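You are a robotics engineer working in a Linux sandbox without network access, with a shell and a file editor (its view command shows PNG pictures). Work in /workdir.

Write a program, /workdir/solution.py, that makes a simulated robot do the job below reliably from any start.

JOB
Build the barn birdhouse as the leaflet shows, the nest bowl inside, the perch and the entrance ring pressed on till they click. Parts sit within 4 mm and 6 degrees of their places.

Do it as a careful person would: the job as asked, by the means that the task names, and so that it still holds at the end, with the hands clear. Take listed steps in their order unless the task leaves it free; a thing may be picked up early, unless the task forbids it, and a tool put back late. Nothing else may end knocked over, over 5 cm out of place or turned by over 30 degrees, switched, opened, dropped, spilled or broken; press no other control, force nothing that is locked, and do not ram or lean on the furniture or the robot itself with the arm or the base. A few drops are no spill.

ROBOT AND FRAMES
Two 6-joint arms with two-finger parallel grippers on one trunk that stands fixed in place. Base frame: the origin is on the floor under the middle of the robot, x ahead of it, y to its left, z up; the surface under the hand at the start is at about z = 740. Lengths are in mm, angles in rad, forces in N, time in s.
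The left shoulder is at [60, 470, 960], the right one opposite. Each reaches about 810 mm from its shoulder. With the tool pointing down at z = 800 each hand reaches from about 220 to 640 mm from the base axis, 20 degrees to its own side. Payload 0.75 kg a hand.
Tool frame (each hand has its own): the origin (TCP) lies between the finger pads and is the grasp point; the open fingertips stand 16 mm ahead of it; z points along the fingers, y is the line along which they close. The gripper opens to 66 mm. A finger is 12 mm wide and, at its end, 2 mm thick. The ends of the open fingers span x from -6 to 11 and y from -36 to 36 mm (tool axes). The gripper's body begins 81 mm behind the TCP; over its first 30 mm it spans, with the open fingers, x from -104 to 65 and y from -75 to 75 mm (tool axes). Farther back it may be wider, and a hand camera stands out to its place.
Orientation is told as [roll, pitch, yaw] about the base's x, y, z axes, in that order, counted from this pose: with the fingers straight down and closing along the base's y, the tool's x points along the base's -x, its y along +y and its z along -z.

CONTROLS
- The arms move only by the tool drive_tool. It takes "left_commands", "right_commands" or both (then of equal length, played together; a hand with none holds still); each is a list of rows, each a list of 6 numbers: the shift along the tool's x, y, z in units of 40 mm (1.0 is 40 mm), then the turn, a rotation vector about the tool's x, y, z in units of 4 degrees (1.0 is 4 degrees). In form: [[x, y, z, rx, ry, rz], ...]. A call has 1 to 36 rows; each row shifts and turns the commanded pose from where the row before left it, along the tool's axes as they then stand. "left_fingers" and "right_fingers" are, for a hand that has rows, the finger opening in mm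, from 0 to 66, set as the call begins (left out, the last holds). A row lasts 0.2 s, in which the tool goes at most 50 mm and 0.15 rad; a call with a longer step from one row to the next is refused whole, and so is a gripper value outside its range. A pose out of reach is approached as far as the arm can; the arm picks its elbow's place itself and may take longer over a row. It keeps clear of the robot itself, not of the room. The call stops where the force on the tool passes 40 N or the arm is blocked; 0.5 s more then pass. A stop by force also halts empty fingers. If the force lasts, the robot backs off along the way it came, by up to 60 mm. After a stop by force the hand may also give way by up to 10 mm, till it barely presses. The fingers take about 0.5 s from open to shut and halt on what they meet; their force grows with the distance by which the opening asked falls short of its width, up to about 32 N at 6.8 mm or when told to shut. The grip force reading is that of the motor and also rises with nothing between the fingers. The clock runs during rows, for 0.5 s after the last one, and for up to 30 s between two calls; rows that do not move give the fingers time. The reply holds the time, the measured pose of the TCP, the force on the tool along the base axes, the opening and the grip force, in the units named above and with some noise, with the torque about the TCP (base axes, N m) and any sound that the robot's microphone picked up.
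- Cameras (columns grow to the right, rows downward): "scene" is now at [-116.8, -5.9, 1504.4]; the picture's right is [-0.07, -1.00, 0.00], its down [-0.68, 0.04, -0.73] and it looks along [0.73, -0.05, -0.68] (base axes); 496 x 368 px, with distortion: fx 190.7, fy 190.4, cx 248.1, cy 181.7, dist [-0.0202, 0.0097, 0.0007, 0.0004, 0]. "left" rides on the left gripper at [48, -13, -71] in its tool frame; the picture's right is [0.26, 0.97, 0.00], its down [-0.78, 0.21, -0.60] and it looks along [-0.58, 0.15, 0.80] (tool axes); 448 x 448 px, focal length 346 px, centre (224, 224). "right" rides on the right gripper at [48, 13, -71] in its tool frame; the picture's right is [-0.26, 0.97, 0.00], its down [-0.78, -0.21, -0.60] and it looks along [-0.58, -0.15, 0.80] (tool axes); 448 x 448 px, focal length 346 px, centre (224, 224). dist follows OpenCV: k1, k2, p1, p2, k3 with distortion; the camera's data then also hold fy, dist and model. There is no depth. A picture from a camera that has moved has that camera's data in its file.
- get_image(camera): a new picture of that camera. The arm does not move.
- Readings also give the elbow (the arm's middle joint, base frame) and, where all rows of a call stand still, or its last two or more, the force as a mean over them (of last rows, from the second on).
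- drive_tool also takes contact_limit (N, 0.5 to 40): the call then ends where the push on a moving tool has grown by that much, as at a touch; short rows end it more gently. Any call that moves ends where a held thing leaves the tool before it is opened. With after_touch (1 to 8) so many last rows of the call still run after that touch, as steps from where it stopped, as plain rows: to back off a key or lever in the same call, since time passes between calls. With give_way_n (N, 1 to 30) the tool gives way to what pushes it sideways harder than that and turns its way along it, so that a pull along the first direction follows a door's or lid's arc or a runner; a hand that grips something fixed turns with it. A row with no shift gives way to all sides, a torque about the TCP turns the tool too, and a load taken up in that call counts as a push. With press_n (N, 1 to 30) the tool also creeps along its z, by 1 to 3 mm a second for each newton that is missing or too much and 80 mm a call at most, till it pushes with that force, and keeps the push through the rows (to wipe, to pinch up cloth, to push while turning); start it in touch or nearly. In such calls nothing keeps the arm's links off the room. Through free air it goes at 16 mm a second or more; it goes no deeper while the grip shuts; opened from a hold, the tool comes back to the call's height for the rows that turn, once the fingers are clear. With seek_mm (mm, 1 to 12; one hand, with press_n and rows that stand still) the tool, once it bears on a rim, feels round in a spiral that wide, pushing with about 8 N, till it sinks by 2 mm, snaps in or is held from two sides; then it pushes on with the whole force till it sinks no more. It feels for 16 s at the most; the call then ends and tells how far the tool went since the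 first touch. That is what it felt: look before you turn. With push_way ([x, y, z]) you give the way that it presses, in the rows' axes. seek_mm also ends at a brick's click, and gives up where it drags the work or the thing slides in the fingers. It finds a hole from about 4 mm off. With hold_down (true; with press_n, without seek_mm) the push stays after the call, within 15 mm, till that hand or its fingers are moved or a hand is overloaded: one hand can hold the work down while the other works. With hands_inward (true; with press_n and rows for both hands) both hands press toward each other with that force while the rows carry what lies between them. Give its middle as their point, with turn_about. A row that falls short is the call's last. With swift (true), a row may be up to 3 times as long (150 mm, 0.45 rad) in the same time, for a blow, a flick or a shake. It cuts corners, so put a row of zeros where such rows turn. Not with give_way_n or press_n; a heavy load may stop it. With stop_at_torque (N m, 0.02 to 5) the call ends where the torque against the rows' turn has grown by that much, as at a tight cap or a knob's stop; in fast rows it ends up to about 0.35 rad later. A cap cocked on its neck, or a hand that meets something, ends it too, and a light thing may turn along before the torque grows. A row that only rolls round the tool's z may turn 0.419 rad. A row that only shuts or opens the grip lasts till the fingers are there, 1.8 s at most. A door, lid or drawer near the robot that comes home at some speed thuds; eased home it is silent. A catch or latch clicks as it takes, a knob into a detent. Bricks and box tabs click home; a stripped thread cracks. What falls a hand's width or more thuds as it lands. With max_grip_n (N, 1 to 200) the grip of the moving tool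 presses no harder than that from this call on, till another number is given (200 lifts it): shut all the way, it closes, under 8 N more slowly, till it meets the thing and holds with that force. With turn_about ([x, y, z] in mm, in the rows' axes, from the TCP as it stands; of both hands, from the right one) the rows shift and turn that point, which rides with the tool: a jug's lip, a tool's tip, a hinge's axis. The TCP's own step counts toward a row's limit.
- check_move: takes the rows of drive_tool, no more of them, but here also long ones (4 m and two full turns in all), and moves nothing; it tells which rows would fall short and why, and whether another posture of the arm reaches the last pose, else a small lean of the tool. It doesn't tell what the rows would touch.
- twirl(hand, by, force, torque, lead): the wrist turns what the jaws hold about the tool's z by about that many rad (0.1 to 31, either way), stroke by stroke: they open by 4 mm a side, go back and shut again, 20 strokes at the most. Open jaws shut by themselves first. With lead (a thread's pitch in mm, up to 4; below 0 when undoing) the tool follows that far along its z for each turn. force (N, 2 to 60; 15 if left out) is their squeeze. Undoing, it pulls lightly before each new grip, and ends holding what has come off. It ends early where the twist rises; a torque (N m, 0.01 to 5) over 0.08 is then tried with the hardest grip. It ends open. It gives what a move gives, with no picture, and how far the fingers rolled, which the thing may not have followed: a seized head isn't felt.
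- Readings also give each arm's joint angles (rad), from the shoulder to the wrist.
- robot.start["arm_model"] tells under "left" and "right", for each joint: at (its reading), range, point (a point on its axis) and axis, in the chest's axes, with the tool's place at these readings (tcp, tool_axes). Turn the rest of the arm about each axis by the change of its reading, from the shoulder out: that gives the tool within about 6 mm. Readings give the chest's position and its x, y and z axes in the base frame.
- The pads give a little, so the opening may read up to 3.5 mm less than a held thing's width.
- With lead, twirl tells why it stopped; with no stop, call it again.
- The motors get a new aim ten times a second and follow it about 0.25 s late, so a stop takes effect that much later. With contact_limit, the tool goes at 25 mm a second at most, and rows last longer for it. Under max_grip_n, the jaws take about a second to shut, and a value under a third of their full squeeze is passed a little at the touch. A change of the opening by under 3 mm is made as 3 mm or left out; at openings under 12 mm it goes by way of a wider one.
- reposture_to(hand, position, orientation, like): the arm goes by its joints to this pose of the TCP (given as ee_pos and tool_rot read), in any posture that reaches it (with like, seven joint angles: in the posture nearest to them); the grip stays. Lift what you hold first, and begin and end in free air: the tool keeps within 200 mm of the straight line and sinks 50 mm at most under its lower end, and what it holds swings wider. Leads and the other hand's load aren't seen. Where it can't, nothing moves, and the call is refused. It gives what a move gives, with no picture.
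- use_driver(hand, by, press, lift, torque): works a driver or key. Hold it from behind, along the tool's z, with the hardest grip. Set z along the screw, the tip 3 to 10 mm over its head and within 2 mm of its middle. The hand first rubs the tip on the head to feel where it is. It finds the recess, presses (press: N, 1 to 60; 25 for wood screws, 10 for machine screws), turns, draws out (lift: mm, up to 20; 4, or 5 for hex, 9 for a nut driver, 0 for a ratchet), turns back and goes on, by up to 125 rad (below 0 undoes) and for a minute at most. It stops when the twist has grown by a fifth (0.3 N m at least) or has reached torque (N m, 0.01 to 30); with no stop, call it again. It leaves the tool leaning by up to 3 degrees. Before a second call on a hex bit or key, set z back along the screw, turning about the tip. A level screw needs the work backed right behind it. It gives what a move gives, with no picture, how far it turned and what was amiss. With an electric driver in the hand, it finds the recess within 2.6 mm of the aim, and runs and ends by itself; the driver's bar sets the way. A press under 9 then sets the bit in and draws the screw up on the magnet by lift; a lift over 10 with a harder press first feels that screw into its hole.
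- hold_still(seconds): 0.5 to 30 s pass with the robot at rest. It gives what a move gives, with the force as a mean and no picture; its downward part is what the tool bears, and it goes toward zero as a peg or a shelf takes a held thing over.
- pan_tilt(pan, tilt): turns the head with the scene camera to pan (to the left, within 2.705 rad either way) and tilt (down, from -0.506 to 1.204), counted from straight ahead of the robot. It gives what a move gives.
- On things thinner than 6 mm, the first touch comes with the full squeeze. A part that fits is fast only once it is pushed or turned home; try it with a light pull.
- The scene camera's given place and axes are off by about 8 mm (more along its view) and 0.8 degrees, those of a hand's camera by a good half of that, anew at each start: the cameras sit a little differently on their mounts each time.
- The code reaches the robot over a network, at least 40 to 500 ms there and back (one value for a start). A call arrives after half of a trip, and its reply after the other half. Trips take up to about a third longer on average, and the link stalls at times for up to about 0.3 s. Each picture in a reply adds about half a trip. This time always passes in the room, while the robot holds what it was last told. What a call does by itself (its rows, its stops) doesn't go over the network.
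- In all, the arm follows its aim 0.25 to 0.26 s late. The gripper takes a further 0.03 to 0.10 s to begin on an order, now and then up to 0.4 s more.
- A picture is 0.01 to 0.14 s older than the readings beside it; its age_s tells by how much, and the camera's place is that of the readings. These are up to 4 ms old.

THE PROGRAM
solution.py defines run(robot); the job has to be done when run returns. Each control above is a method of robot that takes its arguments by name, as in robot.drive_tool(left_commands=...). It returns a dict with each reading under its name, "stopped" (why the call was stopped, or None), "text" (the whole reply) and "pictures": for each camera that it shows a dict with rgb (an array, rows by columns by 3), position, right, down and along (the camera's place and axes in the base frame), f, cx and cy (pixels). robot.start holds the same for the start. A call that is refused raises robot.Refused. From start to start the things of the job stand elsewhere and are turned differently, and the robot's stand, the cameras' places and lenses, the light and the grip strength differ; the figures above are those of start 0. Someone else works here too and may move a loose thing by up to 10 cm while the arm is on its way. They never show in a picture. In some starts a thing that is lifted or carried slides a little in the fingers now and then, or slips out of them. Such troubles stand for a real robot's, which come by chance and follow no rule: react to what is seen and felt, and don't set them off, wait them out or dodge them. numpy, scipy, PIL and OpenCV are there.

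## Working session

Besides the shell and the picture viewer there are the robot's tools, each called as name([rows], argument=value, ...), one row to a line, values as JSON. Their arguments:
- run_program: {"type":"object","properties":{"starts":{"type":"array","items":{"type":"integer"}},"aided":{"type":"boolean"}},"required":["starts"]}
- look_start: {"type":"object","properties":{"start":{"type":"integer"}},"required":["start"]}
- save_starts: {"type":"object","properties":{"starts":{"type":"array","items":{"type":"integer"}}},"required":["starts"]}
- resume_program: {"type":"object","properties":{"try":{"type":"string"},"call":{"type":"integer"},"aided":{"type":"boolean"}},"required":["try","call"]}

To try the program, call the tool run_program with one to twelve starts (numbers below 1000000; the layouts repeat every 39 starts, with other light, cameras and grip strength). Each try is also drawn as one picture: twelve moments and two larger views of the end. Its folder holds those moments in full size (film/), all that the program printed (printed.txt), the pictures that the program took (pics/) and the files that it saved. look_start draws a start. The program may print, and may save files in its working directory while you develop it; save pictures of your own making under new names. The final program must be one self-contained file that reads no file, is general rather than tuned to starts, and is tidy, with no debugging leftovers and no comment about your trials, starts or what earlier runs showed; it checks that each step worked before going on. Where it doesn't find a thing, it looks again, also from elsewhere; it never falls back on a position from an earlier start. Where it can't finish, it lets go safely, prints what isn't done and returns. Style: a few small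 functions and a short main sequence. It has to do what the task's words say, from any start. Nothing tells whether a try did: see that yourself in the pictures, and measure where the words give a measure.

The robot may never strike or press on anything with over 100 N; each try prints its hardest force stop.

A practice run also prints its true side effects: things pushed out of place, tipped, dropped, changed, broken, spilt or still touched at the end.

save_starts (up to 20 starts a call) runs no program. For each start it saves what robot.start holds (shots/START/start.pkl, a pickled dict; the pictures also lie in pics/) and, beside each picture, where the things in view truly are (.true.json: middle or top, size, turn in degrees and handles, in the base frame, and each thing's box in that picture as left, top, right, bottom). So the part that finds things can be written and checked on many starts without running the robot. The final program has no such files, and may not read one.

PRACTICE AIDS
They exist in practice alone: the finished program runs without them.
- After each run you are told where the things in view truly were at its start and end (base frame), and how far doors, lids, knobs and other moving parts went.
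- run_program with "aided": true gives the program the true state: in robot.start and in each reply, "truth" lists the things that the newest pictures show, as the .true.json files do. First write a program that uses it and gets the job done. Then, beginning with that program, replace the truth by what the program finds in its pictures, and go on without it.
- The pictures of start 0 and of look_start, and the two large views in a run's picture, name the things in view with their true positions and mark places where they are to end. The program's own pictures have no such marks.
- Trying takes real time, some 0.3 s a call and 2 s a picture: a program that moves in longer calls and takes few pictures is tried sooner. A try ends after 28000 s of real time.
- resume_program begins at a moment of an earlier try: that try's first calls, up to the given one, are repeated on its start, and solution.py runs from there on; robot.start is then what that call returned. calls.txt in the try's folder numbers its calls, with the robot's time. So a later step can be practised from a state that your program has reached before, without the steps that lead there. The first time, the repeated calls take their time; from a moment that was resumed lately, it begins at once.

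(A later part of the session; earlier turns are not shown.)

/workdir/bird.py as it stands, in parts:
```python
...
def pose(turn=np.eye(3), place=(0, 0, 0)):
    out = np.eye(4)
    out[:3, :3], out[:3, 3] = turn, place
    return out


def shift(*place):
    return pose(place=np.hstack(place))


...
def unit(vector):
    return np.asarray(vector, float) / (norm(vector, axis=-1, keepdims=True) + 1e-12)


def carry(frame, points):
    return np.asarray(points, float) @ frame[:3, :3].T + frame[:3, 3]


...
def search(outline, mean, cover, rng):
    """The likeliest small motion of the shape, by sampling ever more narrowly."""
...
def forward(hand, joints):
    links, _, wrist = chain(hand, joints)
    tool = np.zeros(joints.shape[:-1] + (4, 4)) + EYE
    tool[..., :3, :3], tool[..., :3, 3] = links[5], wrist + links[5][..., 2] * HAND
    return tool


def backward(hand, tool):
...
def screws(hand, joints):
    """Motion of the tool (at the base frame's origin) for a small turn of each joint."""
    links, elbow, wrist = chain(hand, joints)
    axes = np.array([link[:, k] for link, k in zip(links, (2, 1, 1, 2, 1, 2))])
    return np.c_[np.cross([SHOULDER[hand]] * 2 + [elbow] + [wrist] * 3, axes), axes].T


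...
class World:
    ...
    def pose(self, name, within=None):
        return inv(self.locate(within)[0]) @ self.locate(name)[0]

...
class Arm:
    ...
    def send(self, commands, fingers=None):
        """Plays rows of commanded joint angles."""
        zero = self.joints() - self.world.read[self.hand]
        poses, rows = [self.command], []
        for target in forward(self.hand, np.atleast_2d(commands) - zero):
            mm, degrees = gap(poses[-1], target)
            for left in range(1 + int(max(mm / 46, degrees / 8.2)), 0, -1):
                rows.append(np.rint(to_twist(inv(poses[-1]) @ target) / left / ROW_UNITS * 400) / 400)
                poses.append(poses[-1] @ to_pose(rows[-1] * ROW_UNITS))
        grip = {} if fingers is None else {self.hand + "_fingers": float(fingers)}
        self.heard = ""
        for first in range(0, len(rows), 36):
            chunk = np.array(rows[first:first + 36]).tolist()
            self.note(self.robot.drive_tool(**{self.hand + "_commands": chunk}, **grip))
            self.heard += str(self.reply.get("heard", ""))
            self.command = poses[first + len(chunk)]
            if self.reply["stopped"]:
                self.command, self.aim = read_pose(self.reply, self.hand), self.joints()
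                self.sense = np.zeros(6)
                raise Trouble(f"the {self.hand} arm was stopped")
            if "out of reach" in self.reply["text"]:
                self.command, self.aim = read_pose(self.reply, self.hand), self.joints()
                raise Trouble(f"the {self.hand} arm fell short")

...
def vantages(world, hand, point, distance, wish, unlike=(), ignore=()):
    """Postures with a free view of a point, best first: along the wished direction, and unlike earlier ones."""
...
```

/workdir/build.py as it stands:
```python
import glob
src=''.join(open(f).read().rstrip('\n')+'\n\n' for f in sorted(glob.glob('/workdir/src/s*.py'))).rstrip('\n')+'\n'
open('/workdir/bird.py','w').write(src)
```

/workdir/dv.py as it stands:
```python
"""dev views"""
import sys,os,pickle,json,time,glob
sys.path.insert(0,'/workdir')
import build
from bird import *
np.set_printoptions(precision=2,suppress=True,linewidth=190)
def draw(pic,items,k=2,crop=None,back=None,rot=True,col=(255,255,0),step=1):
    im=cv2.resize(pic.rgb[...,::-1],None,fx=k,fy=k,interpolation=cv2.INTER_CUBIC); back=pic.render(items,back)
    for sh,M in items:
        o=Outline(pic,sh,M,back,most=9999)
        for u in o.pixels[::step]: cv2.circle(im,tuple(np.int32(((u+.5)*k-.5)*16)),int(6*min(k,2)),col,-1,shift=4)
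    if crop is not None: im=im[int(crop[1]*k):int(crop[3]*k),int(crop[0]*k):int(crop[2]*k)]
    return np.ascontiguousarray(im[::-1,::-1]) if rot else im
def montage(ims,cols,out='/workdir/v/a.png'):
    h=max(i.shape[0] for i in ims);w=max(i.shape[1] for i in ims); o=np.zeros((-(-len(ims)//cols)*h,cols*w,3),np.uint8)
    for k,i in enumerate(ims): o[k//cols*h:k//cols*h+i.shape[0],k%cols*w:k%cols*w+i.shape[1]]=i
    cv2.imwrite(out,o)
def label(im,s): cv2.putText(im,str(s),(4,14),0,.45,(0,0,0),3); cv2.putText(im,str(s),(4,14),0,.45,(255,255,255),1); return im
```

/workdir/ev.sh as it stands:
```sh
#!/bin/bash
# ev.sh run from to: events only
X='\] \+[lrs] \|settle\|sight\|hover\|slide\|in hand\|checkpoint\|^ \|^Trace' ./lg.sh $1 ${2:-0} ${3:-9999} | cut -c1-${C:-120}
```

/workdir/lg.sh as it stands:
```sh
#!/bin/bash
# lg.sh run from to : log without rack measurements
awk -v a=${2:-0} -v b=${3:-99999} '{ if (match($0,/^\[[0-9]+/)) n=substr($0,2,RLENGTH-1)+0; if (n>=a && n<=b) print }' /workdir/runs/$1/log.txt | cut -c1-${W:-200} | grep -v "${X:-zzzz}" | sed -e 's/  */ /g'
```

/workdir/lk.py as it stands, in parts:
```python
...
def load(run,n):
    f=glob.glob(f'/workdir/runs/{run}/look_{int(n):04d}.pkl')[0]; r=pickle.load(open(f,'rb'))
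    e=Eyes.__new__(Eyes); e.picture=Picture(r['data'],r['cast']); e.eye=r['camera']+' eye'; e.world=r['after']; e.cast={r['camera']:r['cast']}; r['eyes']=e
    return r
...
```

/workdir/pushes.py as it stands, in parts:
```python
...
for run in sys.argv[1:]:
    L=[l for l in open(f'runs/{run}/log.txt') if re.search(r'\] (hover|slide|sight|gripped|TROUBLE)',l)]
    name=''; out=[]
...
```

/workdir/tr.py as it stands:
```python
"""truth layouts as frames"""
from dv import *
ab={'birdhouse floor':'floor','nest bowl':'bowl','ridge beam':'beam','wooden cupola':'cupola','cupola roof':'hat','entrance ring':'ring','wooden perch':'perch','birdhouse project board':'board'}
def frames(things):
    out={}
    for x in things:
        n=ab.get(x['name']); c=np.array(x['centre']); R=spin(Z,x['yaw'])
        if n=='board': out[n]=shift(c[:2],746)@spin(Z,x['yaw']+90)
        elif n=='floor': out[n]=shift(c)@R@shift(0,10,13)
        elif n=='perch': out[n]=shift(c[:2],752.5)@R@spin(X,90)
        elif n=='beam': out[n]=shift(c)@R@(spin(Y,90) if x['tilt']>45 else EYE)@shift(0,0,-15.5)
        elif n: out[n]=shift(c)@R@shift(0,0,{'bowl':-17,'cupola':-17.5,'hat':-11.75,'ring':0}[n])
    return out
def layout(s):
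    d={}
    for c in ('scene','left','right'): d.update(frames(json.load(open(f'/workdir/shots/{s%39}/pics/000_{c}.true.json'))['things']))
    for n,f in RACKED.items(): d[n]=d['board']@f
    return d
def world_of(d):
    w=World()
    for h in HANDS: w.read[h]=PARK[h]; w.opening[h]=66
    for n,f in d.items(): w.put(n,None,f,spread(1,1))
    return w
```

```bash
cd /workdir; cat > t9.py <<'E'
from dv import *
import re
for d in sorted(glob.glob('runs/02[0789]_*')):
    try: L=open(d+'/log.txt').read()
    except: continue
    M={int(l.split()[0]):l for l in open(d+'/moves.txt')}
    for m in re.finditer(r'\[(\d+) \d+s\] gripped floor',L):
        n=int(m.group(1))
        if n+1 not in M: continue
        h=M[n].split()[3]; q=[np.array(eval(M[k].split(' q ')[1])) for k in (n,n+1)]; F=re.search(r'F (\[.*?\])',M[n+1]).group(1)
        T=forward(h,q[0]); g=backward(h,shift(0,0,45)@T); J=screws(h,q[1]); p=forward(h,q[1])[:3,3]
        lever=(J[:3]+np.cross(J[3:].T,p).T)[2]
        nxt=[k for k in range(n+2,n+8) if re.search(rf'\[{k} \d+s\]   !!',L)]
        print(d[5:].replace('_start','/'),h[0],q[0][1:3],'rose',round((forward(h,q[1])-T)[2,3]),'go',np.round((g-q[0])*1e3)[[1,2,4]],'lag',np.round((q[1]-g)*1e3)[1:5],'lever',lever[1:5].round(),F,'STOP'*len(nxt))
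E
python t9.py
```

```text
020/0 r [1.05 1.09] rose 27 go [-83.  -8.  74.] lag [32. -0.  2. -5.] lever [-555. -298.  -79.   -5.] [ 3.  3. -9.] 
020/16 r [1.   1.11] rose 25 go [-78. -19.  92.] lag [34.  4.  3. -0.] lever [-544. -294.  -40.  -21.] [  1.   0. -11.] 
020/2 r [1.03 1.14] rose 26 go [-86.  -5.  71.] lag [31.  5. -0.  0.] lever [-574. -320.  -72.  -25.] [ -1.  -1. -10.] 
020/33 l [1.15 0.79] rose 27 go [-66. -27.  93.] lag [30.  8.  1. -6.] lever [-524. -249.   24.   37.] [ -0.   0. -10.] 
027/0 r [1.06 1.08] rose 25 go [-83.  -7.  73.] lag [ 32.   8.  -1. -11.] lever [-555. -296.  -80.   -4.] [  2.   5. -10.] 
027/1 r [0.92 1.24] rose 27 go [-81. -20.  99.] lag [34.  4.  1. -4.] lever [-506. -270.  -25.   -9.] [  0.  -0. -10.] 
028/1 r [0.96 1.18] rose 32 go [-79. -20.  98.] lag [27.  2.  2.  1.] lever [-469. -228.  -21.   37.] [ -0.  -2. -11.] 
028/3 r [1.14 0.8 ] rose 24 go [-65. -31.  96.] lag [37.  1. -1.  4.] lever [-551. -277.    2.    9.] [-1. -1. -8.] 
029/39 r [1.05 1.08] rose 23 go [-83.  -7.  73.] lag [35.  6.  4.  1.] lever [-552. -293.  -80.   -2.] [  2.   0. -10.] 
029/40 r [0.93 1.24] rose 28 go [-81. -20.  99.] lag [30.  6.  1. -5.] lever [-507. -272.  -25.  -10.] [ -1.  -2. -10.] 
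029/42 r [1.14 0.81] rose 25 go [-66. -28.  95.] lag [33.  6. -6. -4.] lever [-549. -276.    2.    9.] [ -1.  -1. -10.] 
029/44 l [1.31 0.56] rose 6 go [-73.  -9.  74.] lag [64. -9. -3.  2.] lever [-661. -366.   62.  -64.] [ 13. -13. -12.] 
029/44 r [1.03 1.13] rose 27 go [-85.  -7.  72.] lag [25. 15.  4.  6.] lever [-549. -296.  -80.   -4.] [  1.  -0. -10.] 
029/48 r [0.95 1.23] rose 30 go [-83. -15.  92.] lag [29.  5.  5. -2.] lever [-468. -229.  -55.   38.] [-0. -1. -9.] 
029/51 r [1.19 0.83] rose 19 go [-79.  -5.  67.] lag [ 44.  -3. -10.   7.] lever [-587. -308.   92.   -4.] [  0.  -0. -10.] STOP
029/51 l [0.99 1.22] rose 23 go [-88.  -6.  75.] lag [40. -0. -4.  4.] lever [-541. -293.   72.   -8.] [  0.  -0. -10.] 
029/53 r [1.31 0.57] rose 4 go [-74.  -8.  69.] lag [58.  9.  3. -7.] lever [-648. -354.  -80.  -45.] [ 22.  22. -13.] STOPSTOPSTOP
029/57 r [0.93 1.24] rose 29 go [-81. -20.  99.] lag [32.  6. -7. -2.] lever [-451. -216.   28.   45.] [ -0.  -2. -10.] 
029/59 l [1.25 0.7 ] rose 4 go [-76.  -6.  67.] lag [62.  3.  5. -6.] lever [-631. -343.  -86.  -33.] [ 11.  -7. -12.] STOPSTOPSTOPSTOPSTOP
029/67 r [1.   1.09] rose 25 go [-76. -21.  96.] lag [36.  3. -3.  6.] lever [-534. -283.   24.  -13.] [ -1.  -0. -10.] 
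029/71 r [0.95 1.3 ] rose 27 go [-90.  -6.  76.] lag [32.  3. -8. -1.] lever [-507. -269.   77.   12.] [  4.   4. -10.] 
029/75 r [0.95 1.21] rose 29 go [-80. -19.  97.] lag [27.  9.  2.  4.] lever [-501. -263.   32.    1.] [ -1.  -0. -11.] 
```

```bash
cd /workdir; C=130 ./ev.sh 029_start44 0 190 | grep -i 'floor\|entered\|set down'; n=$(grep -m1 'gripped floor' runs/029_start44/log.txt | sed -e 's/^\[//' -e 's/ .*//'); awk -v a=$n '$1>=a && $1<=a+12' runs/029_start44/moves.txt | sed -e 's/drive_tool//' -e 's/  */ /g' | cut -c1-140; ./lg.sh 029_start44 $n $((n+14)) | grep 'floor' | cut -c1-120; python - <<'E'
from tr import *
for s in range(39):
    d=layout(s); F=d['floor']; b=d['board']; lv=[norm((F[:2,3]-SHOULDER[h][:2])) for h in HANDS]
    if min(lv)>555: print(s,F[:2,3].round(),round(np.degrees(np.arctan2(F[1,0],F[0,0]))),np.round(lv),'board',b[:2,3].round(),{n:d[n][:2,3].round().tolist() for n in SMALL if n in d and abs(d[n][1,3])<210})
E
```

```text
[45 169s] plan floor right -6.0 z [ 0. 0.62 -0.79]
[63 209s] set down [-1.32 -0.31 0.23 -0.34 0.32 -0.13]
[66 212s] plan floor right -5.9 z [ 0. 0.62 -0.79]
[81 236s] set down [ 1.94 0.62 0.86 0.01 -0.29 -0.06]
[84 240s] plan floor right -5.9 z [ 0. 0.62 -0.79]
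[100 266s] set down [ 0.06 0.82 0.87 0.21 -0.28 -0.02]
[103 270s] plan floor right -5.8 z [ 0. 0.62 -0.79]
[103 270s] relay floor left 3.5150920581391474 [423.55 6.13 770.95]
[112 292s] entered [ 1.79 1.53 -3.65 -0.16 0.16 -0.03]
[114 295s] TROUBLE the way to the floor is blocked
[114 295s] plan floor right -0.4 z [ 0. 0.5 -0.87]
[114 295s] relay floor left 1.5619693778632635 [423.53 6.15 770.93]
[123 316s] entered [-0.98 -0.95 -2. 0.45 0.03 0.06]
[124 317s] gripped floor 27.1 [-1.38 -0.29 -1.92 0.16 0.02 0.05]
[132 333s] set down [-0.38 1.22 0.66 0.28 -0.39 0.14]
[135 336s] plan floor left 9.8 z [ 0.5 -0. -0.87]
[142 348s] entered [ 3.38 -2.23 -5.47 0.35 0.24 -0.45]
[144 352s] TROUBLE the way to the floor is blocked
[144 352s] plan floor right 9.8 z [ 0. 0.5 -0.87]
[153 373s] entered [-0.03 -2.14 -0.83 0. 0.17 0.25]
[154 375s] gripped floor 27.1 [ 1.65 -0.29 -0.19 -0.2 0.22 0.5 ]
[163 399s] set down [-0.18 0.99 -1.1 0.43 -0.14 0.22]
124 317.4 left 4 [576.6 38.8 780.5] F [ 2. -3. 0.] w 27.1 q [-0.792, 1.313, 0.564, 0.453, 0.835, -0.955]
125 320.1 left 11 [570.4 44.3 785.7] F [ 13. -13. -12.] w 27.1 q [-0.792, 1.304, 0.546, 0.421, 0.911, -0.903]
127 326.1 left 25 [413.5 48.4 806.1] F [ 6. -10. -9.] w 27.1 q [-1.034, 0.931, 1.217, 0.636, 0.842, -1.469]
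129 327.7 left 4 [414.4 44.5 786.1] F [-5. 7. -1.] w 27.1 q [-1.032, 0.978, 1.197, 0.632, 0.813, -1.489]
130 329.2 left 5 [415.7 41.7 788.9] F [ 3. -4. -4.] w 27.1 q [-1.031, 0.978, 1.186, 0.627, 0.815, -1.478]
131 330.8 left 5 [414.3 42.9 786.1] F [ 2. -5. -4.] w 27.1 q [-1.03, 0.977, 1.195, 0.62, 0.805, -1.479]
132 332.8 left 7 [416. 43.6 780.3] F [-7. 9. 4.] w 27.1 q [-1.028, 0.989, 1.199, 0.64, 0.79, -1.504]
133 334.1 left 4 [416.2 41.8 781.3] F [ 2. -4. -0.] w 39.6 q [-1.029, 0.989, 1.196, 0.64, 0.788, -1.507]
134 336.3 left 8 [392.5 44.3 812.6] F [ 5. -9. -5.] w 39.9 q [-1.069, 0.893, 1.26, 0.62, 0.843, -1.51]
136 341.9 left 22 [459.1 35. 825.5] F [-6. 5. 2.] w 39.9 q [-0.693, 0.95, 1.123, -0.618, 0.759, -1.945]
[124 317s] gripped floor 27.1 [-1.38 -0.29 -1.92 0.16 0.02 0.05]
[126 320s] l floor: ok q0.57 f0.34 n184 s3.7 d3.9/1.5
[126 320s] in hand floor 27.1 [ 1.07 -3.09 2.02 -0.02 -1.48 -0.37]
[128 326s] l floor: ok q0.63 f0.49 n180 s1.9 d1.1/2.2
[135 336s] l floor: ok q0.74 f0.80 n279 s1.4 d1.5/0.2
[135 336s] plan floor left 9.8 z [ 0.5 -0. -0.87]
[137 342s] l floor: ok q0.62 f0.77 n261 s1.1 d0.5/0.1
0 [470. -35.] -103 [651. 597.] board [450. -20.] {'bowl': [372.0, -174.0], 'hat': [284.0, 101.0]}
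2 [480. -20.] -90 [645. 616.] board [500. -20.] {'beam': [471.0, 175.0], 'bowl': [415.0, -152.0]}
4 [441. -38.] 2 [635. 576.] board [550. -70.] {'bowl': [547.0, -199.0], 'hat': [463.0, 136.0]}
5 [577.  -2.] -96 [700. 697.] board [499.  26.] {'beam': [446.0, 205.0], 'bowl': [407.0, -118.0], 'hat': [328.0, -64.0], 'ring': [329.0, -132.0]}
6 [422.  23.] -90 [575. 612.] board [442.  23.] {'bowl': [586.0, 25.0], 'hat': [276.0, 5.0], 'ring': [332.0, -198.0]}
7 [480. -20.] -90 [645. 616.] board [500. -20.] {'beam': [390.0, 183.0], 'bowl': [637.0, -71.0], 'hat': [333.0, 20.0], 'ring': [333.0, -154.0]}
8 [478. -48.] 104 [666. 594.] board [502. -27.] {'bowl': [392.0, -187.0], 'hat': [352.0, 100.0]}
10 [480. -20.] -90 [645. 616.] board [500. -20.] {'bowl': [390.0, -180.0]}
12 [532. -46.] -167 [699. 635.] board [497. -21.] {'beam': [434.0, 177.0], 'bowl': [389.0, 54.0], 'hat': [365.0, -82.0]}
14 [597. -39.] 178 [740. 688.] board [500.  30.] {'bowl': [392.0, -149.0]}
15 [531. -93.] -94 [734. 603.] board [500. -70.] {'beam': [382.0, 73.0], 'hat': [377.0, 182.0]}
16 [430. -20.] -90 [614. 583.] board [450. -20.] {'beam': [446.0, 162.0], 'bowl': [585.0, 37.0]}
17 [483. -15.] 70 [643. 621.] board [450.  30.] {'bowl': [340.0, -130.0], 'hat': [302.0, 40.0]}
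19 [486. -99.] 179 [711. 565.] board [450. -70.] {'beam': [430.0, 136.0], 'hat': [316.0, -120.0]}
20 [554.  14.] -91 [672. 691.] board [500.  30.] {'beam': [377.0, 171.0], 'bowl': [390.0, -130.0]}
21 [ 573. -178.] -108 [826. 590.] board [ 500. -120.] {'beam': [312.0, 141.0], 'bowl': [457.0, -7.0], 'hat': [322.0, 17.0]}
22 [ 557. -107.] 42 [761. 616.] board [500. -70.] {'beam': [445.0, 112.0], 'bowl': [387.0, -129.0], 'hat': [489.0, 169.0]}
23 [581.  46.] -80 [672. 733.] board [500.  30.] {'bowl': [408.0, -149.0], 'hat': [372.0, 158.0]}
24 [430.  30.] -90 [575. 622.] board [450.  30.] {'bowl': [370.0, -94.0]}
25 [481. -34.] -90 [657. 606.] board [500. -20.] {'beam': [583.0, 167.0], 'bowl': [390.0, -180.0], 'hat': [347.0, 199.0]}
26 [430.  30.] -90 [575. 622.] board [450.  30.] {'bowl': [340.0, -130.0]}
27 [553.  -9.] 11 [688. 675.] board [500. -20.] {'beam': [428.0, 197.0], 'bowl': [405.0, -140.0], 'ring': [325.0, -9.0]}
28 [482. -92.] -17 [703. 566.] board [448. -77.] {'beam': [426.0, 198.0], 'hat': [291.0, 44.0]}
31 [522. -46.] 8 [692. 627.] board [500. -20.] {'beam': [355.0, 197.0], 'bowl': [390.0, -180.0], 'hat': [366.0, 35.0]}
35 [401.  26.] 10 [560. 602.] board [500. -20.] {'bowl': [417.0, -152.0]}
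38 [409. -24.] 0 [605. 566.] board [500. -70.] {'bowl': [585.0, -186.0], 'hat': [369.0, 105.0]}
```

```bash
cd /workdir; for s in 67 71; do echo == $s; C=150 ./ev.sh 029_start$s 0 9999 | grep -v 'off \|Traceback' | sed -e 's/time: .*//' | head -60; done; grep -c "x[1-9]" runs/029_*/log.txt | tr '\n' ' '; grep -h "heard\|thud" runs/029_*/log.txt | cut -c1-60 | sort | uniq -c | head
```

```text
== 67
[41 152s] plan floor right 9.6 z [ 0. 0.17 -0.98]
[41 152s] relay hat left 11.84201602016261 [311.91 128.22 746.68]
[50 172s] gripped hat 37.1 [ 0.43 0.19 0.54 -0.21 -0.26 -0.15]
[52 175s] TROUBLE the fingers missed the hat
[52 175s] plan floor right 9.6 z [ 0. 0.17 -0.98]
[52 175s] relay hat left 11.842316007965215 [311.65 128.36 746.66]
[60 186s] gripped hat 37.1 [ 0.18 -0.26 0.47 0.25 -0.3 -0.17]
[62 190s] TROUBLE the fingers missed the hat
[62 190s] plan floor right 9.6 z [ 0. 0.17 -0.98]
[62 190s] relay hat left 11.842392763840342 [311.59 128.38 746.65]
[72 204s] gripped hat 25.2 [-0.22 0.83 -0.58 0.01 -0.02 0.22]
[79 216s] set down [-1.7 -1.1 -1.19 -0.3 0.5 -0.08]
[82 220s] plan floor right 9.6 z [ 0. 0.17 -0.98]
[91 239s] entered [ 0.07 0.98 0.4 -0.09 0.16 -0.25]
[92 240s] gripped floor 27.0 [-0.13 0.34 0.46 -0.09 -0.11 -0.18]
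[99 255s] set down [ 0.78 0.73 -0.35 -0.03 -0.01 -0.38]
[102 259s] plan bowl right 10.4 z [-0.26 -0.22 -0.94]
[104 265s] TROUBLE the bowl is not where it was
[106 268s] plan bowl right 10.4 z [-0.22 -0.26 -0.94]
[114 282s] gripped bowl 51.1 [ 0.32 0.44 1.22 -0.11 0.1 -0.22]
[138 323s] plan far wall left 10.7 z [ 0.64 -0. -0.77]
[146 340s] gripped far wall 6.8 [-0.29 0.76 0.73 -0.35 0.02 0.13]
[170 373s] plan near wall left 10.7 z [ 0.64 -0. -0.77]
[178 389s] gripped near wall 6.8 [ 0.76 -0.76 -1.45 -0.48 -0.16 0.01]
[204 428s] plan flower gable left 10.4 z [ 0.64 -0. -0.77]
[213 448s] gripped flower gable 7.2 [-0.03 0.24 0.57 0.13 0.26 -0.05]
[240 495s] plan front gable left 8.2 z [ 0.64 -0. -0.77]
[250 526s] gripped front gable 7.2 [-1.13 0.24 2.14 -0.33 -0.05 -0.29]
[299 626s] orient perch -0.7977643916151947 3.0024314 4.065154
[299 626s] plan perch right -2.4 z [ 0.68 0.39 -0.62]
[299 626s] relay perch right 10.445236112379304 [ 371.24 -421.72 754.13]
[308 648s] gripped perch 11.5 [ 0.42 -0.04 0.36 -0.28 -0.17 -0.17]
[315 659s] set down [ 0.87 -1.31 -1.33 -0.23 0.26 -0.2 ]
[318 663s] plan perch right 6.2 z [ 0.87 0. -0.5 ]
[327 680s] gripped perch 11.5 [ 1.31 -0.49 1.03 0.16 0.03 -0.13]
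[353 726s] pinching (np.float64(0.6666666666666665), 0, 'right')
[358 740s] clinch right [-0.26 0. -0.97] 10.8 32.9 [ 1.55 2.67 -1.21 -0.13 0.14 0.08]
[360 744s] TROUBLE the perch did not click
[360 744s] pinching (np.float64(-3.3333333333333335), 0, 'right')
[362 746s] TROUBLE the floor is not where it was
bird.Lost: the floor is not where it was

During handling of the above exception, another exception occurred:


== 71
[51 181s] plan floor right 10.5 z [ 0. 0.5 -0.87]
[51 181s] relay beam left 11.799420450528224 [486.12 147.25 747.85]
[59 197s] gripped beam 12.9 [ 0.22 -0.55 -0.43 0.64 0.65 -0.24]
[66 208s] set down [-0.92 -0.12 1.41 -0.17 0.17 -0.06]
[69 212s] plan floor right 10.5 z [ 0. 0.5 -0.87]
[80 233s] entered [-1.14 2.08 -2.27 -0.43 0.22 0.35]
[81 235s] gripped floor 27.2 [ 1.07 0.68 -0.98 -0.17 0.34 0.2 ]
[88 246s] set down [ 0.95 -0.13 -1.58 -0.1 -0.21 -0.24]
[91 249s] plan bowl right 10.6 z [ 0.11 -0.61 -0.79]
[99 267s] gripped bowl 50.4 [-0.15 -0.6 -1.02 0.46 -0.3 -0.23]
[120 301s] plan far wall left 9.8 z [ 0.77 -0. -0.64]
[130 324s] gripped far wall 7.0 [-0.12 0.13 0.13 -0.11 -0.2 0.08]
[160 364s] plan near wall left 7.6 z [ 0.77 -0. -0.64]
[172 385s] gripped near wall 7.0 [ 1.93 -0.41 -0.55 0.23 0.1 -0.14]
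[200 425s] plan flower gable right -16.6 z [-0.64 0. -0.77]
[200 425s] relay hat left 11.397647360073284 [445.15 221.9 742.49]
[208 442s] gripped hat 25.5 [-0.22 -0.66 -0.37 0.21 -0.11 0.1 ]
[215 453s] set down [-1.22 -0.14 3.34 0.14 0.18 0.24]
[218 457s] plan flower gable right -16.6 z [-0.64 0. -0.77]
[223 465s] haul [-50. 0. 0.] [0. 0. 0.] [-5.5, 2.5, 0.7]
[224 467s] haul [-38.68 -1.98 -0.38] [-16. 0. 0.] [19.8, -5.8, -5.6]
[225 468s] haul [-24.39 -3.82 -0.15] [-31.98 -0.82 -0.16] [20.0, -5.1, -5.6]
[226 470s] haul [-10.48 -3.75 -0.58] [-47.78 -3.3 -0.26] [19.2, -1.7, -5.2]
[227 472s] haul [-3.03 -2.88 -0.45] [-58.26 -7.04 -0.83] [18.9, -1.9, -4.7]
[227 472s] board moved [-46.52 2.87 0. ] 5.34427549781235
[231 480s] board [ 524.11 -124.93 743.97 -0.15 -0.09 4. ]
[231 480s] plan flower gable left 7.7 z [ 0.64 -0. -0.77]
[240 497s] gripped flower gable 7.3 [-0.68 0.14 1.1 -0.01 0.02 -0.09]
[265 540s] plan front gable left -4.4 z [ 0.87 -0. -0.5 ]
[272 564s] haul [-28. 0. 0.] [0. 0. 0.] [1.4, -1.0, -0.3]
[273 566s] haul [-17.63 -2.19 -0.18] [-16. 0. 0.] [17.7, -5.8, -5.5]
[274 568s] haul [-3.37 -3.25 -0.18] [-31.88 -1.97 -0.16] [17.2, -3.4, -4.2]
[274 568s] board moved [-24.33 3.28 0. ] 2.793561496677596
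[278 576s] board [ 512.49 -122.69 743.91 -0.12 -0.1 5.68]
[278 576s] plan front gable left 0.5 z [ 0.77 -0. -0.64]
[283 587s] haul [-28. 0. 0.] [0. 0. 0.] [-1.5, 0.1, -0.3]
[284 588s] haul [-17.8 -2.16 -0.06] [-16. 0. 0.] [16.8, -5.7, -6.5]
[285 590s] haul [-3.19 -3.69 -0.46] [-31.88 -1.92 -0.05] [16.2, -3.6, -7.3]
[285 590s] board moved [-24.51 3.7 0. ] 2.804116269004973
[289 598s] board [ 501.62 -118.95 743.92 -0.11 -0.1 7.67]
[289 598s] plan front gable left 5.7 z [ 0.64 -0. -0.77]
[296 612s] gripped front gable 7.3 [ 0.78 0.38 -0.56 -0.54 0.15 0.24]
[333 691s] orient perch -0.7977902742789877 3.54963 3.9756165
[333 691s] plan perch right 11.1 z [ 0.79 0. -0.62]
[344 710s] gripped perch 12.0 [-0.51 0.7 0.03 0.69 -0.11 -0.08]
[423 846s] TROUBLE the perch is not where it was
[431 861s] TROUBLE the perch is not where it was
[447 884s] TROUBLE the perch is not where it was
[463 907s] TROUBLE the perch is not where it was
bird.Lost: the perch is not where it was

[472 929s] set down [ 2.73 -0.14 1.38 -0.14 -0.2 0.05]
runs/029_start39/log.txt:0 runs/029_start40/log.txt:0 runs/029_start42/log.txt:1 runs/029_start44/log.txt:0 runs/029_start48/log.txt:0 runs/029_start51/log.txt:0 runs/029_start53/log.txt:0 runs/029_start57/log.txt:2 runs/029_start59/log.txt:1 runs/029_start67/log.txt:3 runs/029_start71/log.txt:6 runs/029_start75/log.txt:0 
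```

```bash
cd /workdir; ./lg.sh 029_start71 344 424 | grep 'perch\|sight\|hover\|slide' | cut -c1-100 | head -48; ./lg.sh 029_start67 344 366 | grep -v 'wall\|flower' | cut -c1-100 | head -40
```

```text
[344 710s] gripped perch 12.0 [-0.51 0.7 0.03 0.69 -0.11 -0.08]
[346 712s] r perch: ok q0.45 f0.54 n43 s1.2 d1.3/3.2
[346 712s] in hand perch 12.0 [-0.19 0.11 1.49 2.25 2.14 -0.62]
[348 720s] r perch: ok q0.53 f0.73 n41 s1.0 d0.8/0.5
[348 720s] sight [ 0.88 2.24 25.8 -0.01 0.44 -0.09] -25.8
[350 723s] hover [ 1.02 -0.59 6.57 -0.01 -0.28 -0.03] -6.6
[351 723s] r perch: ok q0.51 f0.72 n39 s0.6 d0.7/0.2
[351 723s] sight [ 0.79 -0.11 6.7 0.01 -0.37 0.1 ] -6.7
[357 732s] hover [ 0. -0.14 1.5 -0.6 -0.79 0.65] -1.6
[358 734s] slide [ 1.18 0.13 -0.37 -0.93 -1.48 1.13] 0.3
[359 734s] r perch: ok q0.44 f0.68 n40 s0.2 d0.1/0.2
[359 734s] sight [ 1.38 -0.53 0.98 0.44 -1.85 1.25] -1.1
[360 739s] slide [ 0.55 -2.6 -0.85 -0.44 -0.3 0.05] 0.8
[361 739s] r perch: ok q0.50 f0.72 n39 s1.3 d1.2/0.8
[361 739s] sight [ 0.75 -1.5 0.99 1.33 -1.14 0.67] -1.1
[363 741s] r perch: ok q0.43 f0.70 n39 s1.0 d0.4/0.4
[363 741s] sight [-0.84 -2.59 4.61 -3.64 -0.55 0.26] -4.8
[367 747s] hover [ 0.04 0.09 1.6 -0.1 -0.51 0.36] -1.6
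[368 749s] slide [ 1.9 -0.74 -0.16 -0.8 -1.31 0.91] 0.1
[369 749s] r perch: ok q0.47 f0.72 n39 s0.7 d0.2/0.3
[369 749s] sight [ 1.84 -0.8 1.18 0.97 -1.26 0.78] -1.3
[370 755s] slide [ 2.04 -2.11 -0.76 -0.3 0.17 -0.01] 0.7
[371 755s] r perch: ok q0.48 f0.73 n40 s0.7 d0.6/0.5
[371 755s] sight [ 2.2 -1.66 1.06 1.64 -0.37 0.39] -1.1
[372 760s] slide [ 1.19 -2.21 -0.43 -0.05 -0.24 -0.16] 0.4
[373 760s] r perch: ok q0.40 f0.69 n54 s0.9 d0.8/0.8
[373 760s] sight [ 0.1 -1.11 1.23 0.1 -0.77 0.6 ] -1.3
[375 761s] r perch: ok q0.40 f0.69 n54 s0.8 d0.2/0.4
[375 761s] sight [-0.36 -1.26 4.27 -2.83 -0.03 0.72] -4.4
[380 770s] hover [-0.43 0.72 2.19 -0.49 -0.59 0.79] -2.2
[381 772s] slide [ 1.42 0.67 -1.1 -1.11 -1.23 0.95] 1.0
[382 772s] r perch: ok q0.43 f0.70 n55 s0.4 d0.0/0.7
[382 772s] sight [ 1.34 -0.16 1.46 1.42 -1.63 0.92] -1.6
[383 777s] slide [ 1.43 -2.62 -0.72 -0.77 -0.49 -0.13] 0.7
[384 777s] r perch: ok q0.43 f0.70 n55 s1.1 d0.7/1.0
[384 777s] sight [ 0.9 -1.8 1.27 0.02 0.2 -0.22] -1.3
[385 782s] slide [ 0.85 -1.82 -0.82 -0.37 0.25 -0.19] 0.8
[386 782s] r perch: ok q0.40 f0.66 n55 s0.5 d0.1/0.5
[386 782s] sight [ 0.72 -1.77 1.28 -0.26 0.33 0.29] -1.3
[388 784s] r perch: ok q0.33 f0.66 n54 s0.5 d0.1/0.5
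[388 784s] sight [-1.14 -0.17 3.14 -3.45 1.24 -0.12] -3.3
[391 789s] hover [-0.36 -0.87 2.05 -0.6 -0.68 0.76] -2.1
[392 791s] slide [ 0.94 -0.24 -0.6 -0.85 -1.26 0.89] 0.5
[393 791s] r perch: ok q0.43 f0.70 n54 s0.8 d0.2/1.3
[393 791s] sight [ 1.2 -1.02 1.55 1. -2.1 1.05] -1.7
[394 796s] slide [ 1.35 -1.43 -0.97 -1.24 -0.88 -0.05] 0.9
[395 796s] r perch: ok q0.39 f0.68 n56 s0.7 d0.3/1.1
[395 796s] sight [ 1.03 -0.96 1.56 0.25 -0.3 -0.16] -1.6
[344 711s] settle 1 [ 0.19 0.26 -0.09 0.05 -0.85 0.99] -8.9
[344 711s] hover [ 0.19 0.26 1.71 0.05 -0.85 0.99] -1.7
[345 714s] slide [ 1.33 -2.67 -1.01 -0.22 -0.71 1.32] 1.0
[346 714s] r floor: ok q0.68 f0.65 n113 s1.0 d0.4/0.1
[346 714s] r front gable: ok q0.65 f0.82 n230 s2.1 d0.4/1.9
[346 714s] r perch: ok q0.73 f0.80 n29 s0.5 d0.0/0.7
[346 714s] sight [ 0.54 -2.77 0.33 2.24 -0.09 0.98] -0.4
[347 719s] slide [ 0.06 -4.58 -3.22 0.01 0.56 -0.42] 3.2
[348 719s] r floor: ok q0.63 f0.59 n104 s0.6 d0.3/0.1
[348 719s] r front gable: ok q0.59 f0.74 n277 s4.5 d3.8/1.1 x1
[348 719s] r perch: ok q0.54 f0.81 n26 s0.4 d0.1/0.8
[348 719s] sight [-0.57 -7.95 -3.99 -0.47 0.69 -0.84] 3.9
[349 722s] slide [ 0.41 -6.07 -6.86 0.87 0.57 -0.6 ] 6.8
[350 722s] r floor: ok q0.62 f0.60 n98 s0.4 d0.2/0.1
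[350 722s] r front gable: ok q0.51 f0.74 n298 s3.0 d1.2/0.4
[350 722s] r perch: ok q0.55 f0.81 n25 s0.2 d0.2/0.4
[350 722s] sight [-0.02 -6.26 -6.65 1.83 0.34 -0.38] 6.6
[353 726s] r floor: ok q0.56 f0.63 n300 s0.8 d0.2/0.1
[353 726s] r front gable: ok q0.45 f0.76 n265 s0.8 d0.2/0.6
[353 726s] r perch: ok q0.37 f0.53 n61 s2.2 d3.5/0.0
[353 726s] sight [ 0.01 -4.78 -4.38 0.56 0.09 -0.28] 4.4
[353 726s] off perch 4.6 0.7
[353 726s] pinching (np.float64(0.6666666666666665), 0, 'right')
[355 732s] r floor: ok q0.45 f0.43 n197 s1.0 d0.8/0.0
[355 732s] r front gable: ok q0.41 f0.62 n210 s1.5 d0.3/0.3
[357 738s] settle 1 [ 0.27 -0.12 0.13 0.26 -0.21 -0.28] 4.5
[358 740s] clinch right [-0.26 0. -0.97] 10.8 32.9 [ 1.55 2.67 -1.21 -0.13 0.14 0.08]
[360 744s] TROUBLE the perch did not click
[360 744s] off perch 4.6 0.7
[360 744s] pinching (np.float64(-3.3333333333333335), 0, 'right')
[362 746s] r floor: NO q0.15 f0.20 n282 s1.2 d2.2/1.1
[362 746s] r front gable: NO q0.13 f0.19 n192 s1.3 d3.3/2.0
[362 746s] TROUBLE the floor is not where it was
```

```bash
cd /workdir; python lk.py 029_start71 351 359@130,130,330,330 371@130,130,330,330 384@130,130,330,330 029_start67 346@130,130,330,330 348@130,130,330,330 353 362 c=4; ./lg.sh 029_start71 348 372 | grep 'gable\|floor' | cut -c1-80 | head -20
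```

```text
[348 720s] r floor: ok q0.64 f0.69 n251 s1.4 d0.8/0.1
[348 720s] r front gable: ok q0.44 f0.67 n71 s0.4 d0.1/0.1
[351 723s] r floor: ok q0.65 f0.66 n147 s0.7 d0.2/0.1
[351 723s] r front gable: ok q0.51 f0.76 n145 s0.4 d0.1/0.1
[359 734s] r floor: ok q0.73 f0.66 n114 s0.8 d0.2/0.1
[359 734s] r front gable: ok q0.61 f0.79 n141 s1.8 d0.5/1.5
[361 739s] r floor: ok q0.72 f0.67 n110 s1.1 d0.4/0.1
[361 739s] r front gable: ok q0.64 f0.83 n147 s2.1 d0.3/2.1
[363 741s] r floor: ok q0.65 f0.66 n167 s0.7 d0.1/0.1
[363 741s] r front gable: ok q0.48 f0.73 n144 s2.7 d0.2/2.6
[369 749s] r floor: ok q0.75 f0.66 n118 s0.4 d0.1/0.0
[369 749s] r front gable: ok q0.61 f0.82 n147 s1.8 d0.2/1.7
[371 755s] r floor: ok q0.72 f0.66 n103 s0.8 d0.4/0.2
[371 755s] r front gable: ok q0.64 f0.83 n149 s2.1 d0.3/2.1
```

View /workdir/v/a.png

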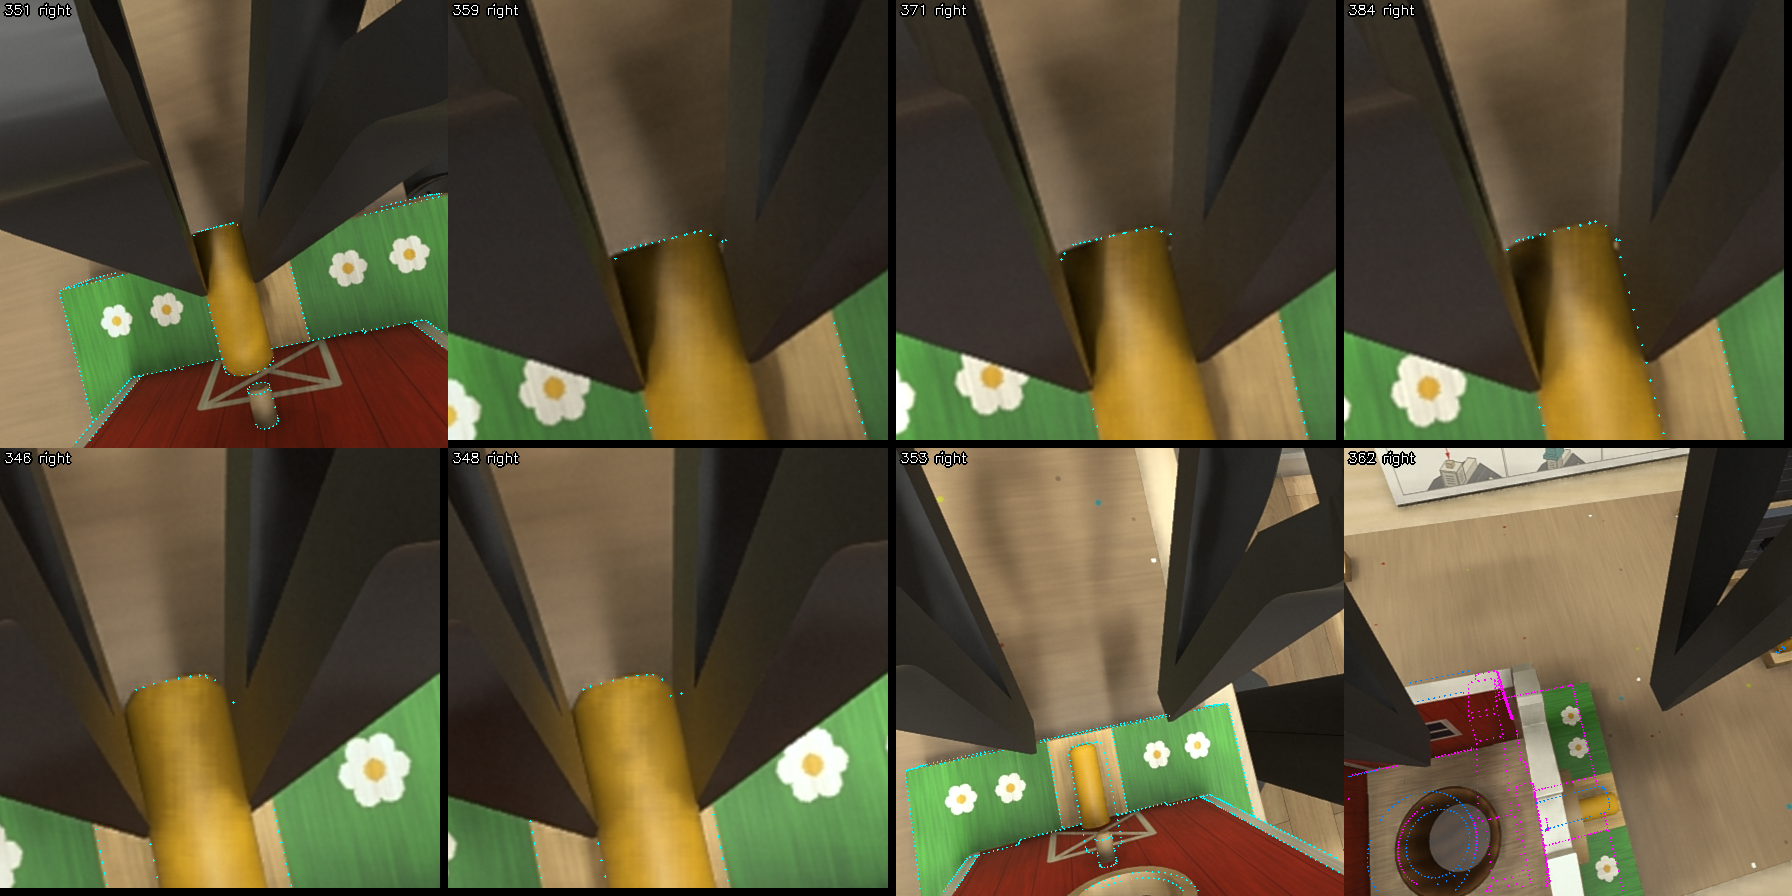

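```bash
cd /workdir; for s in 39 40 42 44 48 57 67 71 75; do python - $s <<'E'
import sys,re
L=open(f'/workdir/runs/029_start{sys.argv[1]}/log.txt').read().split('\n')
a=[i for i,l in enumerate(L) if 'gripped perch' in l][-1]
b=[i for i,l in enumerate(L) if i>a and ('off perch' in l or 'TROUBLE' in l)][0]
print(sys.argv[1],'hovers',sum('hover' in l for l in L[a:b])-1,'slides',sum('slide' in l for l in L[a:b]),re.sub(' +',' ',[l for l in L[a:b] if 'in hand' in l][0][-45:]),L[b][-16:])
E
done; cat > t9.py <<'E'
from lk import *
for run,n in (('029_start71',348),('029_start67',337),('029_start39',270),('029_start42',315)):
    ns=[int(f[-8:-4]) for f in sorted(glob.glob(f'runs/{run}/look_*'))]
    for k in ns:
        w=pickle.load(open(f'runs/{run}/look_{k:04d}.pkl','rb'))['after']
        if w.parent.get('perch')=='right' and gap(w.pose('perch','floor'),PARTS['perch'].place)[0]<45: break
    F=w.pose('floor'); point=carry(F@PARTS['perch'].mouth,(0,0,14)); print(run,k,point)
    for wish in (X,X-Z*.5,-X-Z):
        for j in itertools.islice(vantages(w,'left',point,200,unit(wish),ignore=['perch']),2):
            C=forward('left',j)@w.pose('left eye','left'); print('   ',wish,carry(inv(F),C[:3,3]).round(),unit(point-C[:3,3]).round(2),j.round(2))
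E
python t9.py
```

```text
39 hovers 1 slides 2 ch 11.6 [-1.1 0.11 -0.67 0.29 -0.64 -0.04] ff perch 3.5 2.8
40 hovers 1 slides 3 ch 11.5 [ 1.45 0.09 0.96 -0.81 -0.38 0.24] ff perch 2.3 4.1
42 hovers 1 slides 2 ch 11.4 [ 0.26 -0.12 0.27 0.66 -0.53 0.91] ff perch 1.2 0.8
44 hovers 1 slides 2 ch 11.6 [-0.12 0.36 -0.63 0.49 -0.5 -0.33] ff perch 2.3 2.9
48 hovers 1 slides 2 ch 11.6 [ 0.56 0.32 -0.97 0.14 0.49 -0.22] ff perch 2.0 0.5
57 hovers 1 slides 2 ch 11.6 [-1.53 0.07 -1.01 -0.19 1.86 0.06] ff perch 3.1 1.2
67 hovers 1 slides 3 ch 11.5 [-0.41 1.13 -1.87 -0.61 0.06 -0.04] ff perch 4.6 0.7
71 hovers 6 slides 17 ch 12.0 [-0.19 0.11 1.49 2.25 2.14 -0.62] not where it was
75 hovers 1 slides 2 ch 11.5 [-0.08 0.2 -1.51 0.16 -0.91 -0.13] ff perch 2.4 3.8
029_start71 348 [396.99 -76.03 816.96]
    [1. 0. 0.] [-180.  -57.  130.] [ 0.91  0.   -0.42] [-1.36  0.85  1.34  1.32  0.71 -2.89]
    [1. 0. 0.] [-234.  -50.  156.] [ 0.91  0.   -0.42] [-1.48  0.78  1.38  1.24  0.81 -2.87]
    [ 1.   0.  -0.5] [-180.  -57.  130.] [ 0.91  0.   -0.42] [-1.36  0.85  1.34  1.32  0.71 -2.89]
    [ 1.   0.  -0.5] [-234.  -50.  156.] [ 0.91  0.   -0.42] [-1.48  0.78  1.38  1.24  0.81 -2.87]
    [-1. -0. -1.] [ 53. -40. 298.] [-0.18 -0.18 -0.97] [-0.8   0.91  0.69 -0.5   1.16 -2.32]
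    [-1. -0. -1.] [ 53. -40. 298.] [-0.18 -0.18 -0.97] [-0.97  0.95  0.54  0.05  1.28  2.63]
029_start67 332 [351.45 -71.08 818.59]
    [1. 0. 0.] [-235.  -81.  157.] [ 0.91  0.   -0.42] [-1.54  0.79  1.22  0.87  1.03 -2.11]
    [1. 0. 0.] [-235.  -81.  157.] [ 0.91  0.   -0.42] [-1.53  0.96  0.85  0.71  1.36 -1.44]
    [ 1.   0.  -0.5] [-235.  -81.  157.] [ 0.91  0.   -0.42] [-1.54  0.79  1.22  0.87  1.03 -2.11]
    [ 1.   0.  -0.5] [-235.  -81.  157.] [ 0.91  0.   -0.42] [-1.53  0.96  0.85  0.71  1.36 -1.44]
    [-1. -0. -1.] [ 66. -63. 297.] [-0.25 -0.07 -0.97] [-0.87  0.92  0.61 -0.42  1.31 -2.45]
    [-1. -0. -1.] [ 59. -47. 297.] [-0.22 -0.13 -0.97] [-0.91  0.78  0.87 -0.33  1.09 -2.71]
029_start39 287 [359.2  -65.88 819.53]
    [1. 0. 0.] [-181.  -79.  132.] [ 0.91 -0.   -0.42] [-1.43  0.83  1.25  0.92  0.9  -2.09]
    [1. 0. 0.] [-235.  -78.  157.] [ 0.91 -0.   -0.42] [-1.54  0.77  1.25  0.88  1.01 -2.12]
    [ 1.   0.  -0.5] [-181.  -79.  132.] [ 0.91 -0.   -0.42] [-1.43  0.83  1.25  0.92  0.9  -2.09]
    [ 1.   0.  -0.5] [-157.  -79.  170.] [ 0.79 -0.   -0.62] [-1.36  0.71  1.39  0.92  0.66 -2.61]
    [-1. -0. -1.] [ 60. -48. 297.] [-0.22 -0.13 -0.97] [-0.89  0.8   0.81 -0.33  1.13 -2.71]
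    [-1. -0. -1.] [ 60. -48. 297.] [-0.22 -0.13 -0.97] [-0.81  0.91  0.66 -0.56  1.31 -2.09]
029_start42 315 [402.38 -72.55 816.88]
    [1. 0. 0.] [-182.  -79.  130.] [ 0.91 -0.   -0.42] [-1.35  0.89  1.13  0.88  0.87 -1.99]
    [1. 0. 0.] [-176. -126.  130.] [ 0.88  0.23 -0.42] [-1.41  1.02  1.    1.11  1.02 -2.8 ]
    [ 1.   0.  -0.5] [-182.  -79.  130.] [ 0.91 -0.   -0.42] [-1.35  0.89  1.13  0.88  0.87 -1.99]
    [ 1.   0.  -0.5] [-158.  -79.  169.] [ 0.79  0.   -0.62] [-1.27  0.78  1.28  0.85  0.63 -2.46]
    [-1. -0. -1.] [ 47. -33. 297.] [-0.18 -0.18 -0.97] [-0.79  0.91  0.66 -0.49  1.18 -2.31]
    [-1. -0. -1.] [-48. -32. 297.] [ 0.18 -0.18 -0.97] [-0.98  0.59  1.23 -0.15  0.64 -2.44]
```

```bash
cd /workdir; ./lg.sh 029_start51 240 260 | cut -c1-110 | grep -v 'wall\|floor\|front'; grep -h 'x[1-9]$' runs/029_*/log.txt | grep ' ok ' | cut -c1-90 | sed -e 's/  */ /g'; python lk.py 029_start51 243 245 353 c=3
```

```text
[240 551s] sight [ 0.41 0.98 -12.89 0.03 -0.17 -0.05] 12.9
[240 551s] plan flower gable left 8.2 z [ 0.64 -0. -0.77]
[243 562s] l flower gable: ok q0.57 f0.59 n260 s2.5 d0.5/0.5
[245 563s] l flower gable: ok q0.55 f0.57 n282 s1.1 d0.4/0.1
[247 567s] settle 1 [ 5.06 2.53 4.16 -0.09 -0.34 -0.19] 6.3
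[249 570s] TROUBLE the way to the flower gable is blocked
[249 570s] plan flower gable left 6.9 z [ 0.34 -0. -0.94]
[251 574s] l flower gable: ok q0.56 f0.60 n144 s1.4 d0.3/0.2
[253 575s] l flower gable: ok q0.52 f0.59 n208 s1.1 d0.3/0.2
[255 579s] settle 1 [0.81 1.83 1.84 0.81 0.1 0.09] -7.4
[256 580s] settle 1 [ 1.99 1.06 1.37 0.62 -0.32 -0.39] -7.2
[257 582s] settle 1 [-1.38 -0.05 0.7 0.32 -0. 0.3 ] -7.1
[258 583s] settle 1 [ 0.38 -0.47 0.59 0.35 -0.07 0.08] -9.3
[259 585s] gripped flower gable 7.3 [ 0.24 0.63 -0.53 0.29 0.01 0.08]
[300 749s] r perch: ok q0.45 f0.65 n98 s1.4 d2.5/0.9 x1
[362 894s] r ring: ok q0.72 f0.79 n226 s5.5 d1.0/6.9 x2
[62 216s] l floor: ok q0.48 f0.64 n232 s5.0 d5.5/25.1 x1
[44 163s] l hat: ok q0.59 f0.71 n220 s2.4 d3.9/0.7 x1
[133 316s] r floor: ok q0.64 f0.64 n238 s1.5 d3.8/0.4 x1
[348 719s] r front gable: ok q0.59 f0.74 n277 s4.5 d3.8/1.1 x1
[333 691s] r perch: ok q0.50 f0.67 n91 s3.2 d5.5/4.9 x1
[335 696s] r perch: ok q0.54 f0.69 n69 s2.3 d6.0/16.3 x2
[444 878s] r front gable: ok q0.47 f0.55 n148 s0.6 d0.4/3.4 x4
[460 898s] r front gable: ok q0.47 f0.54 n140 s0.5 d0.3/3.1 x4
```

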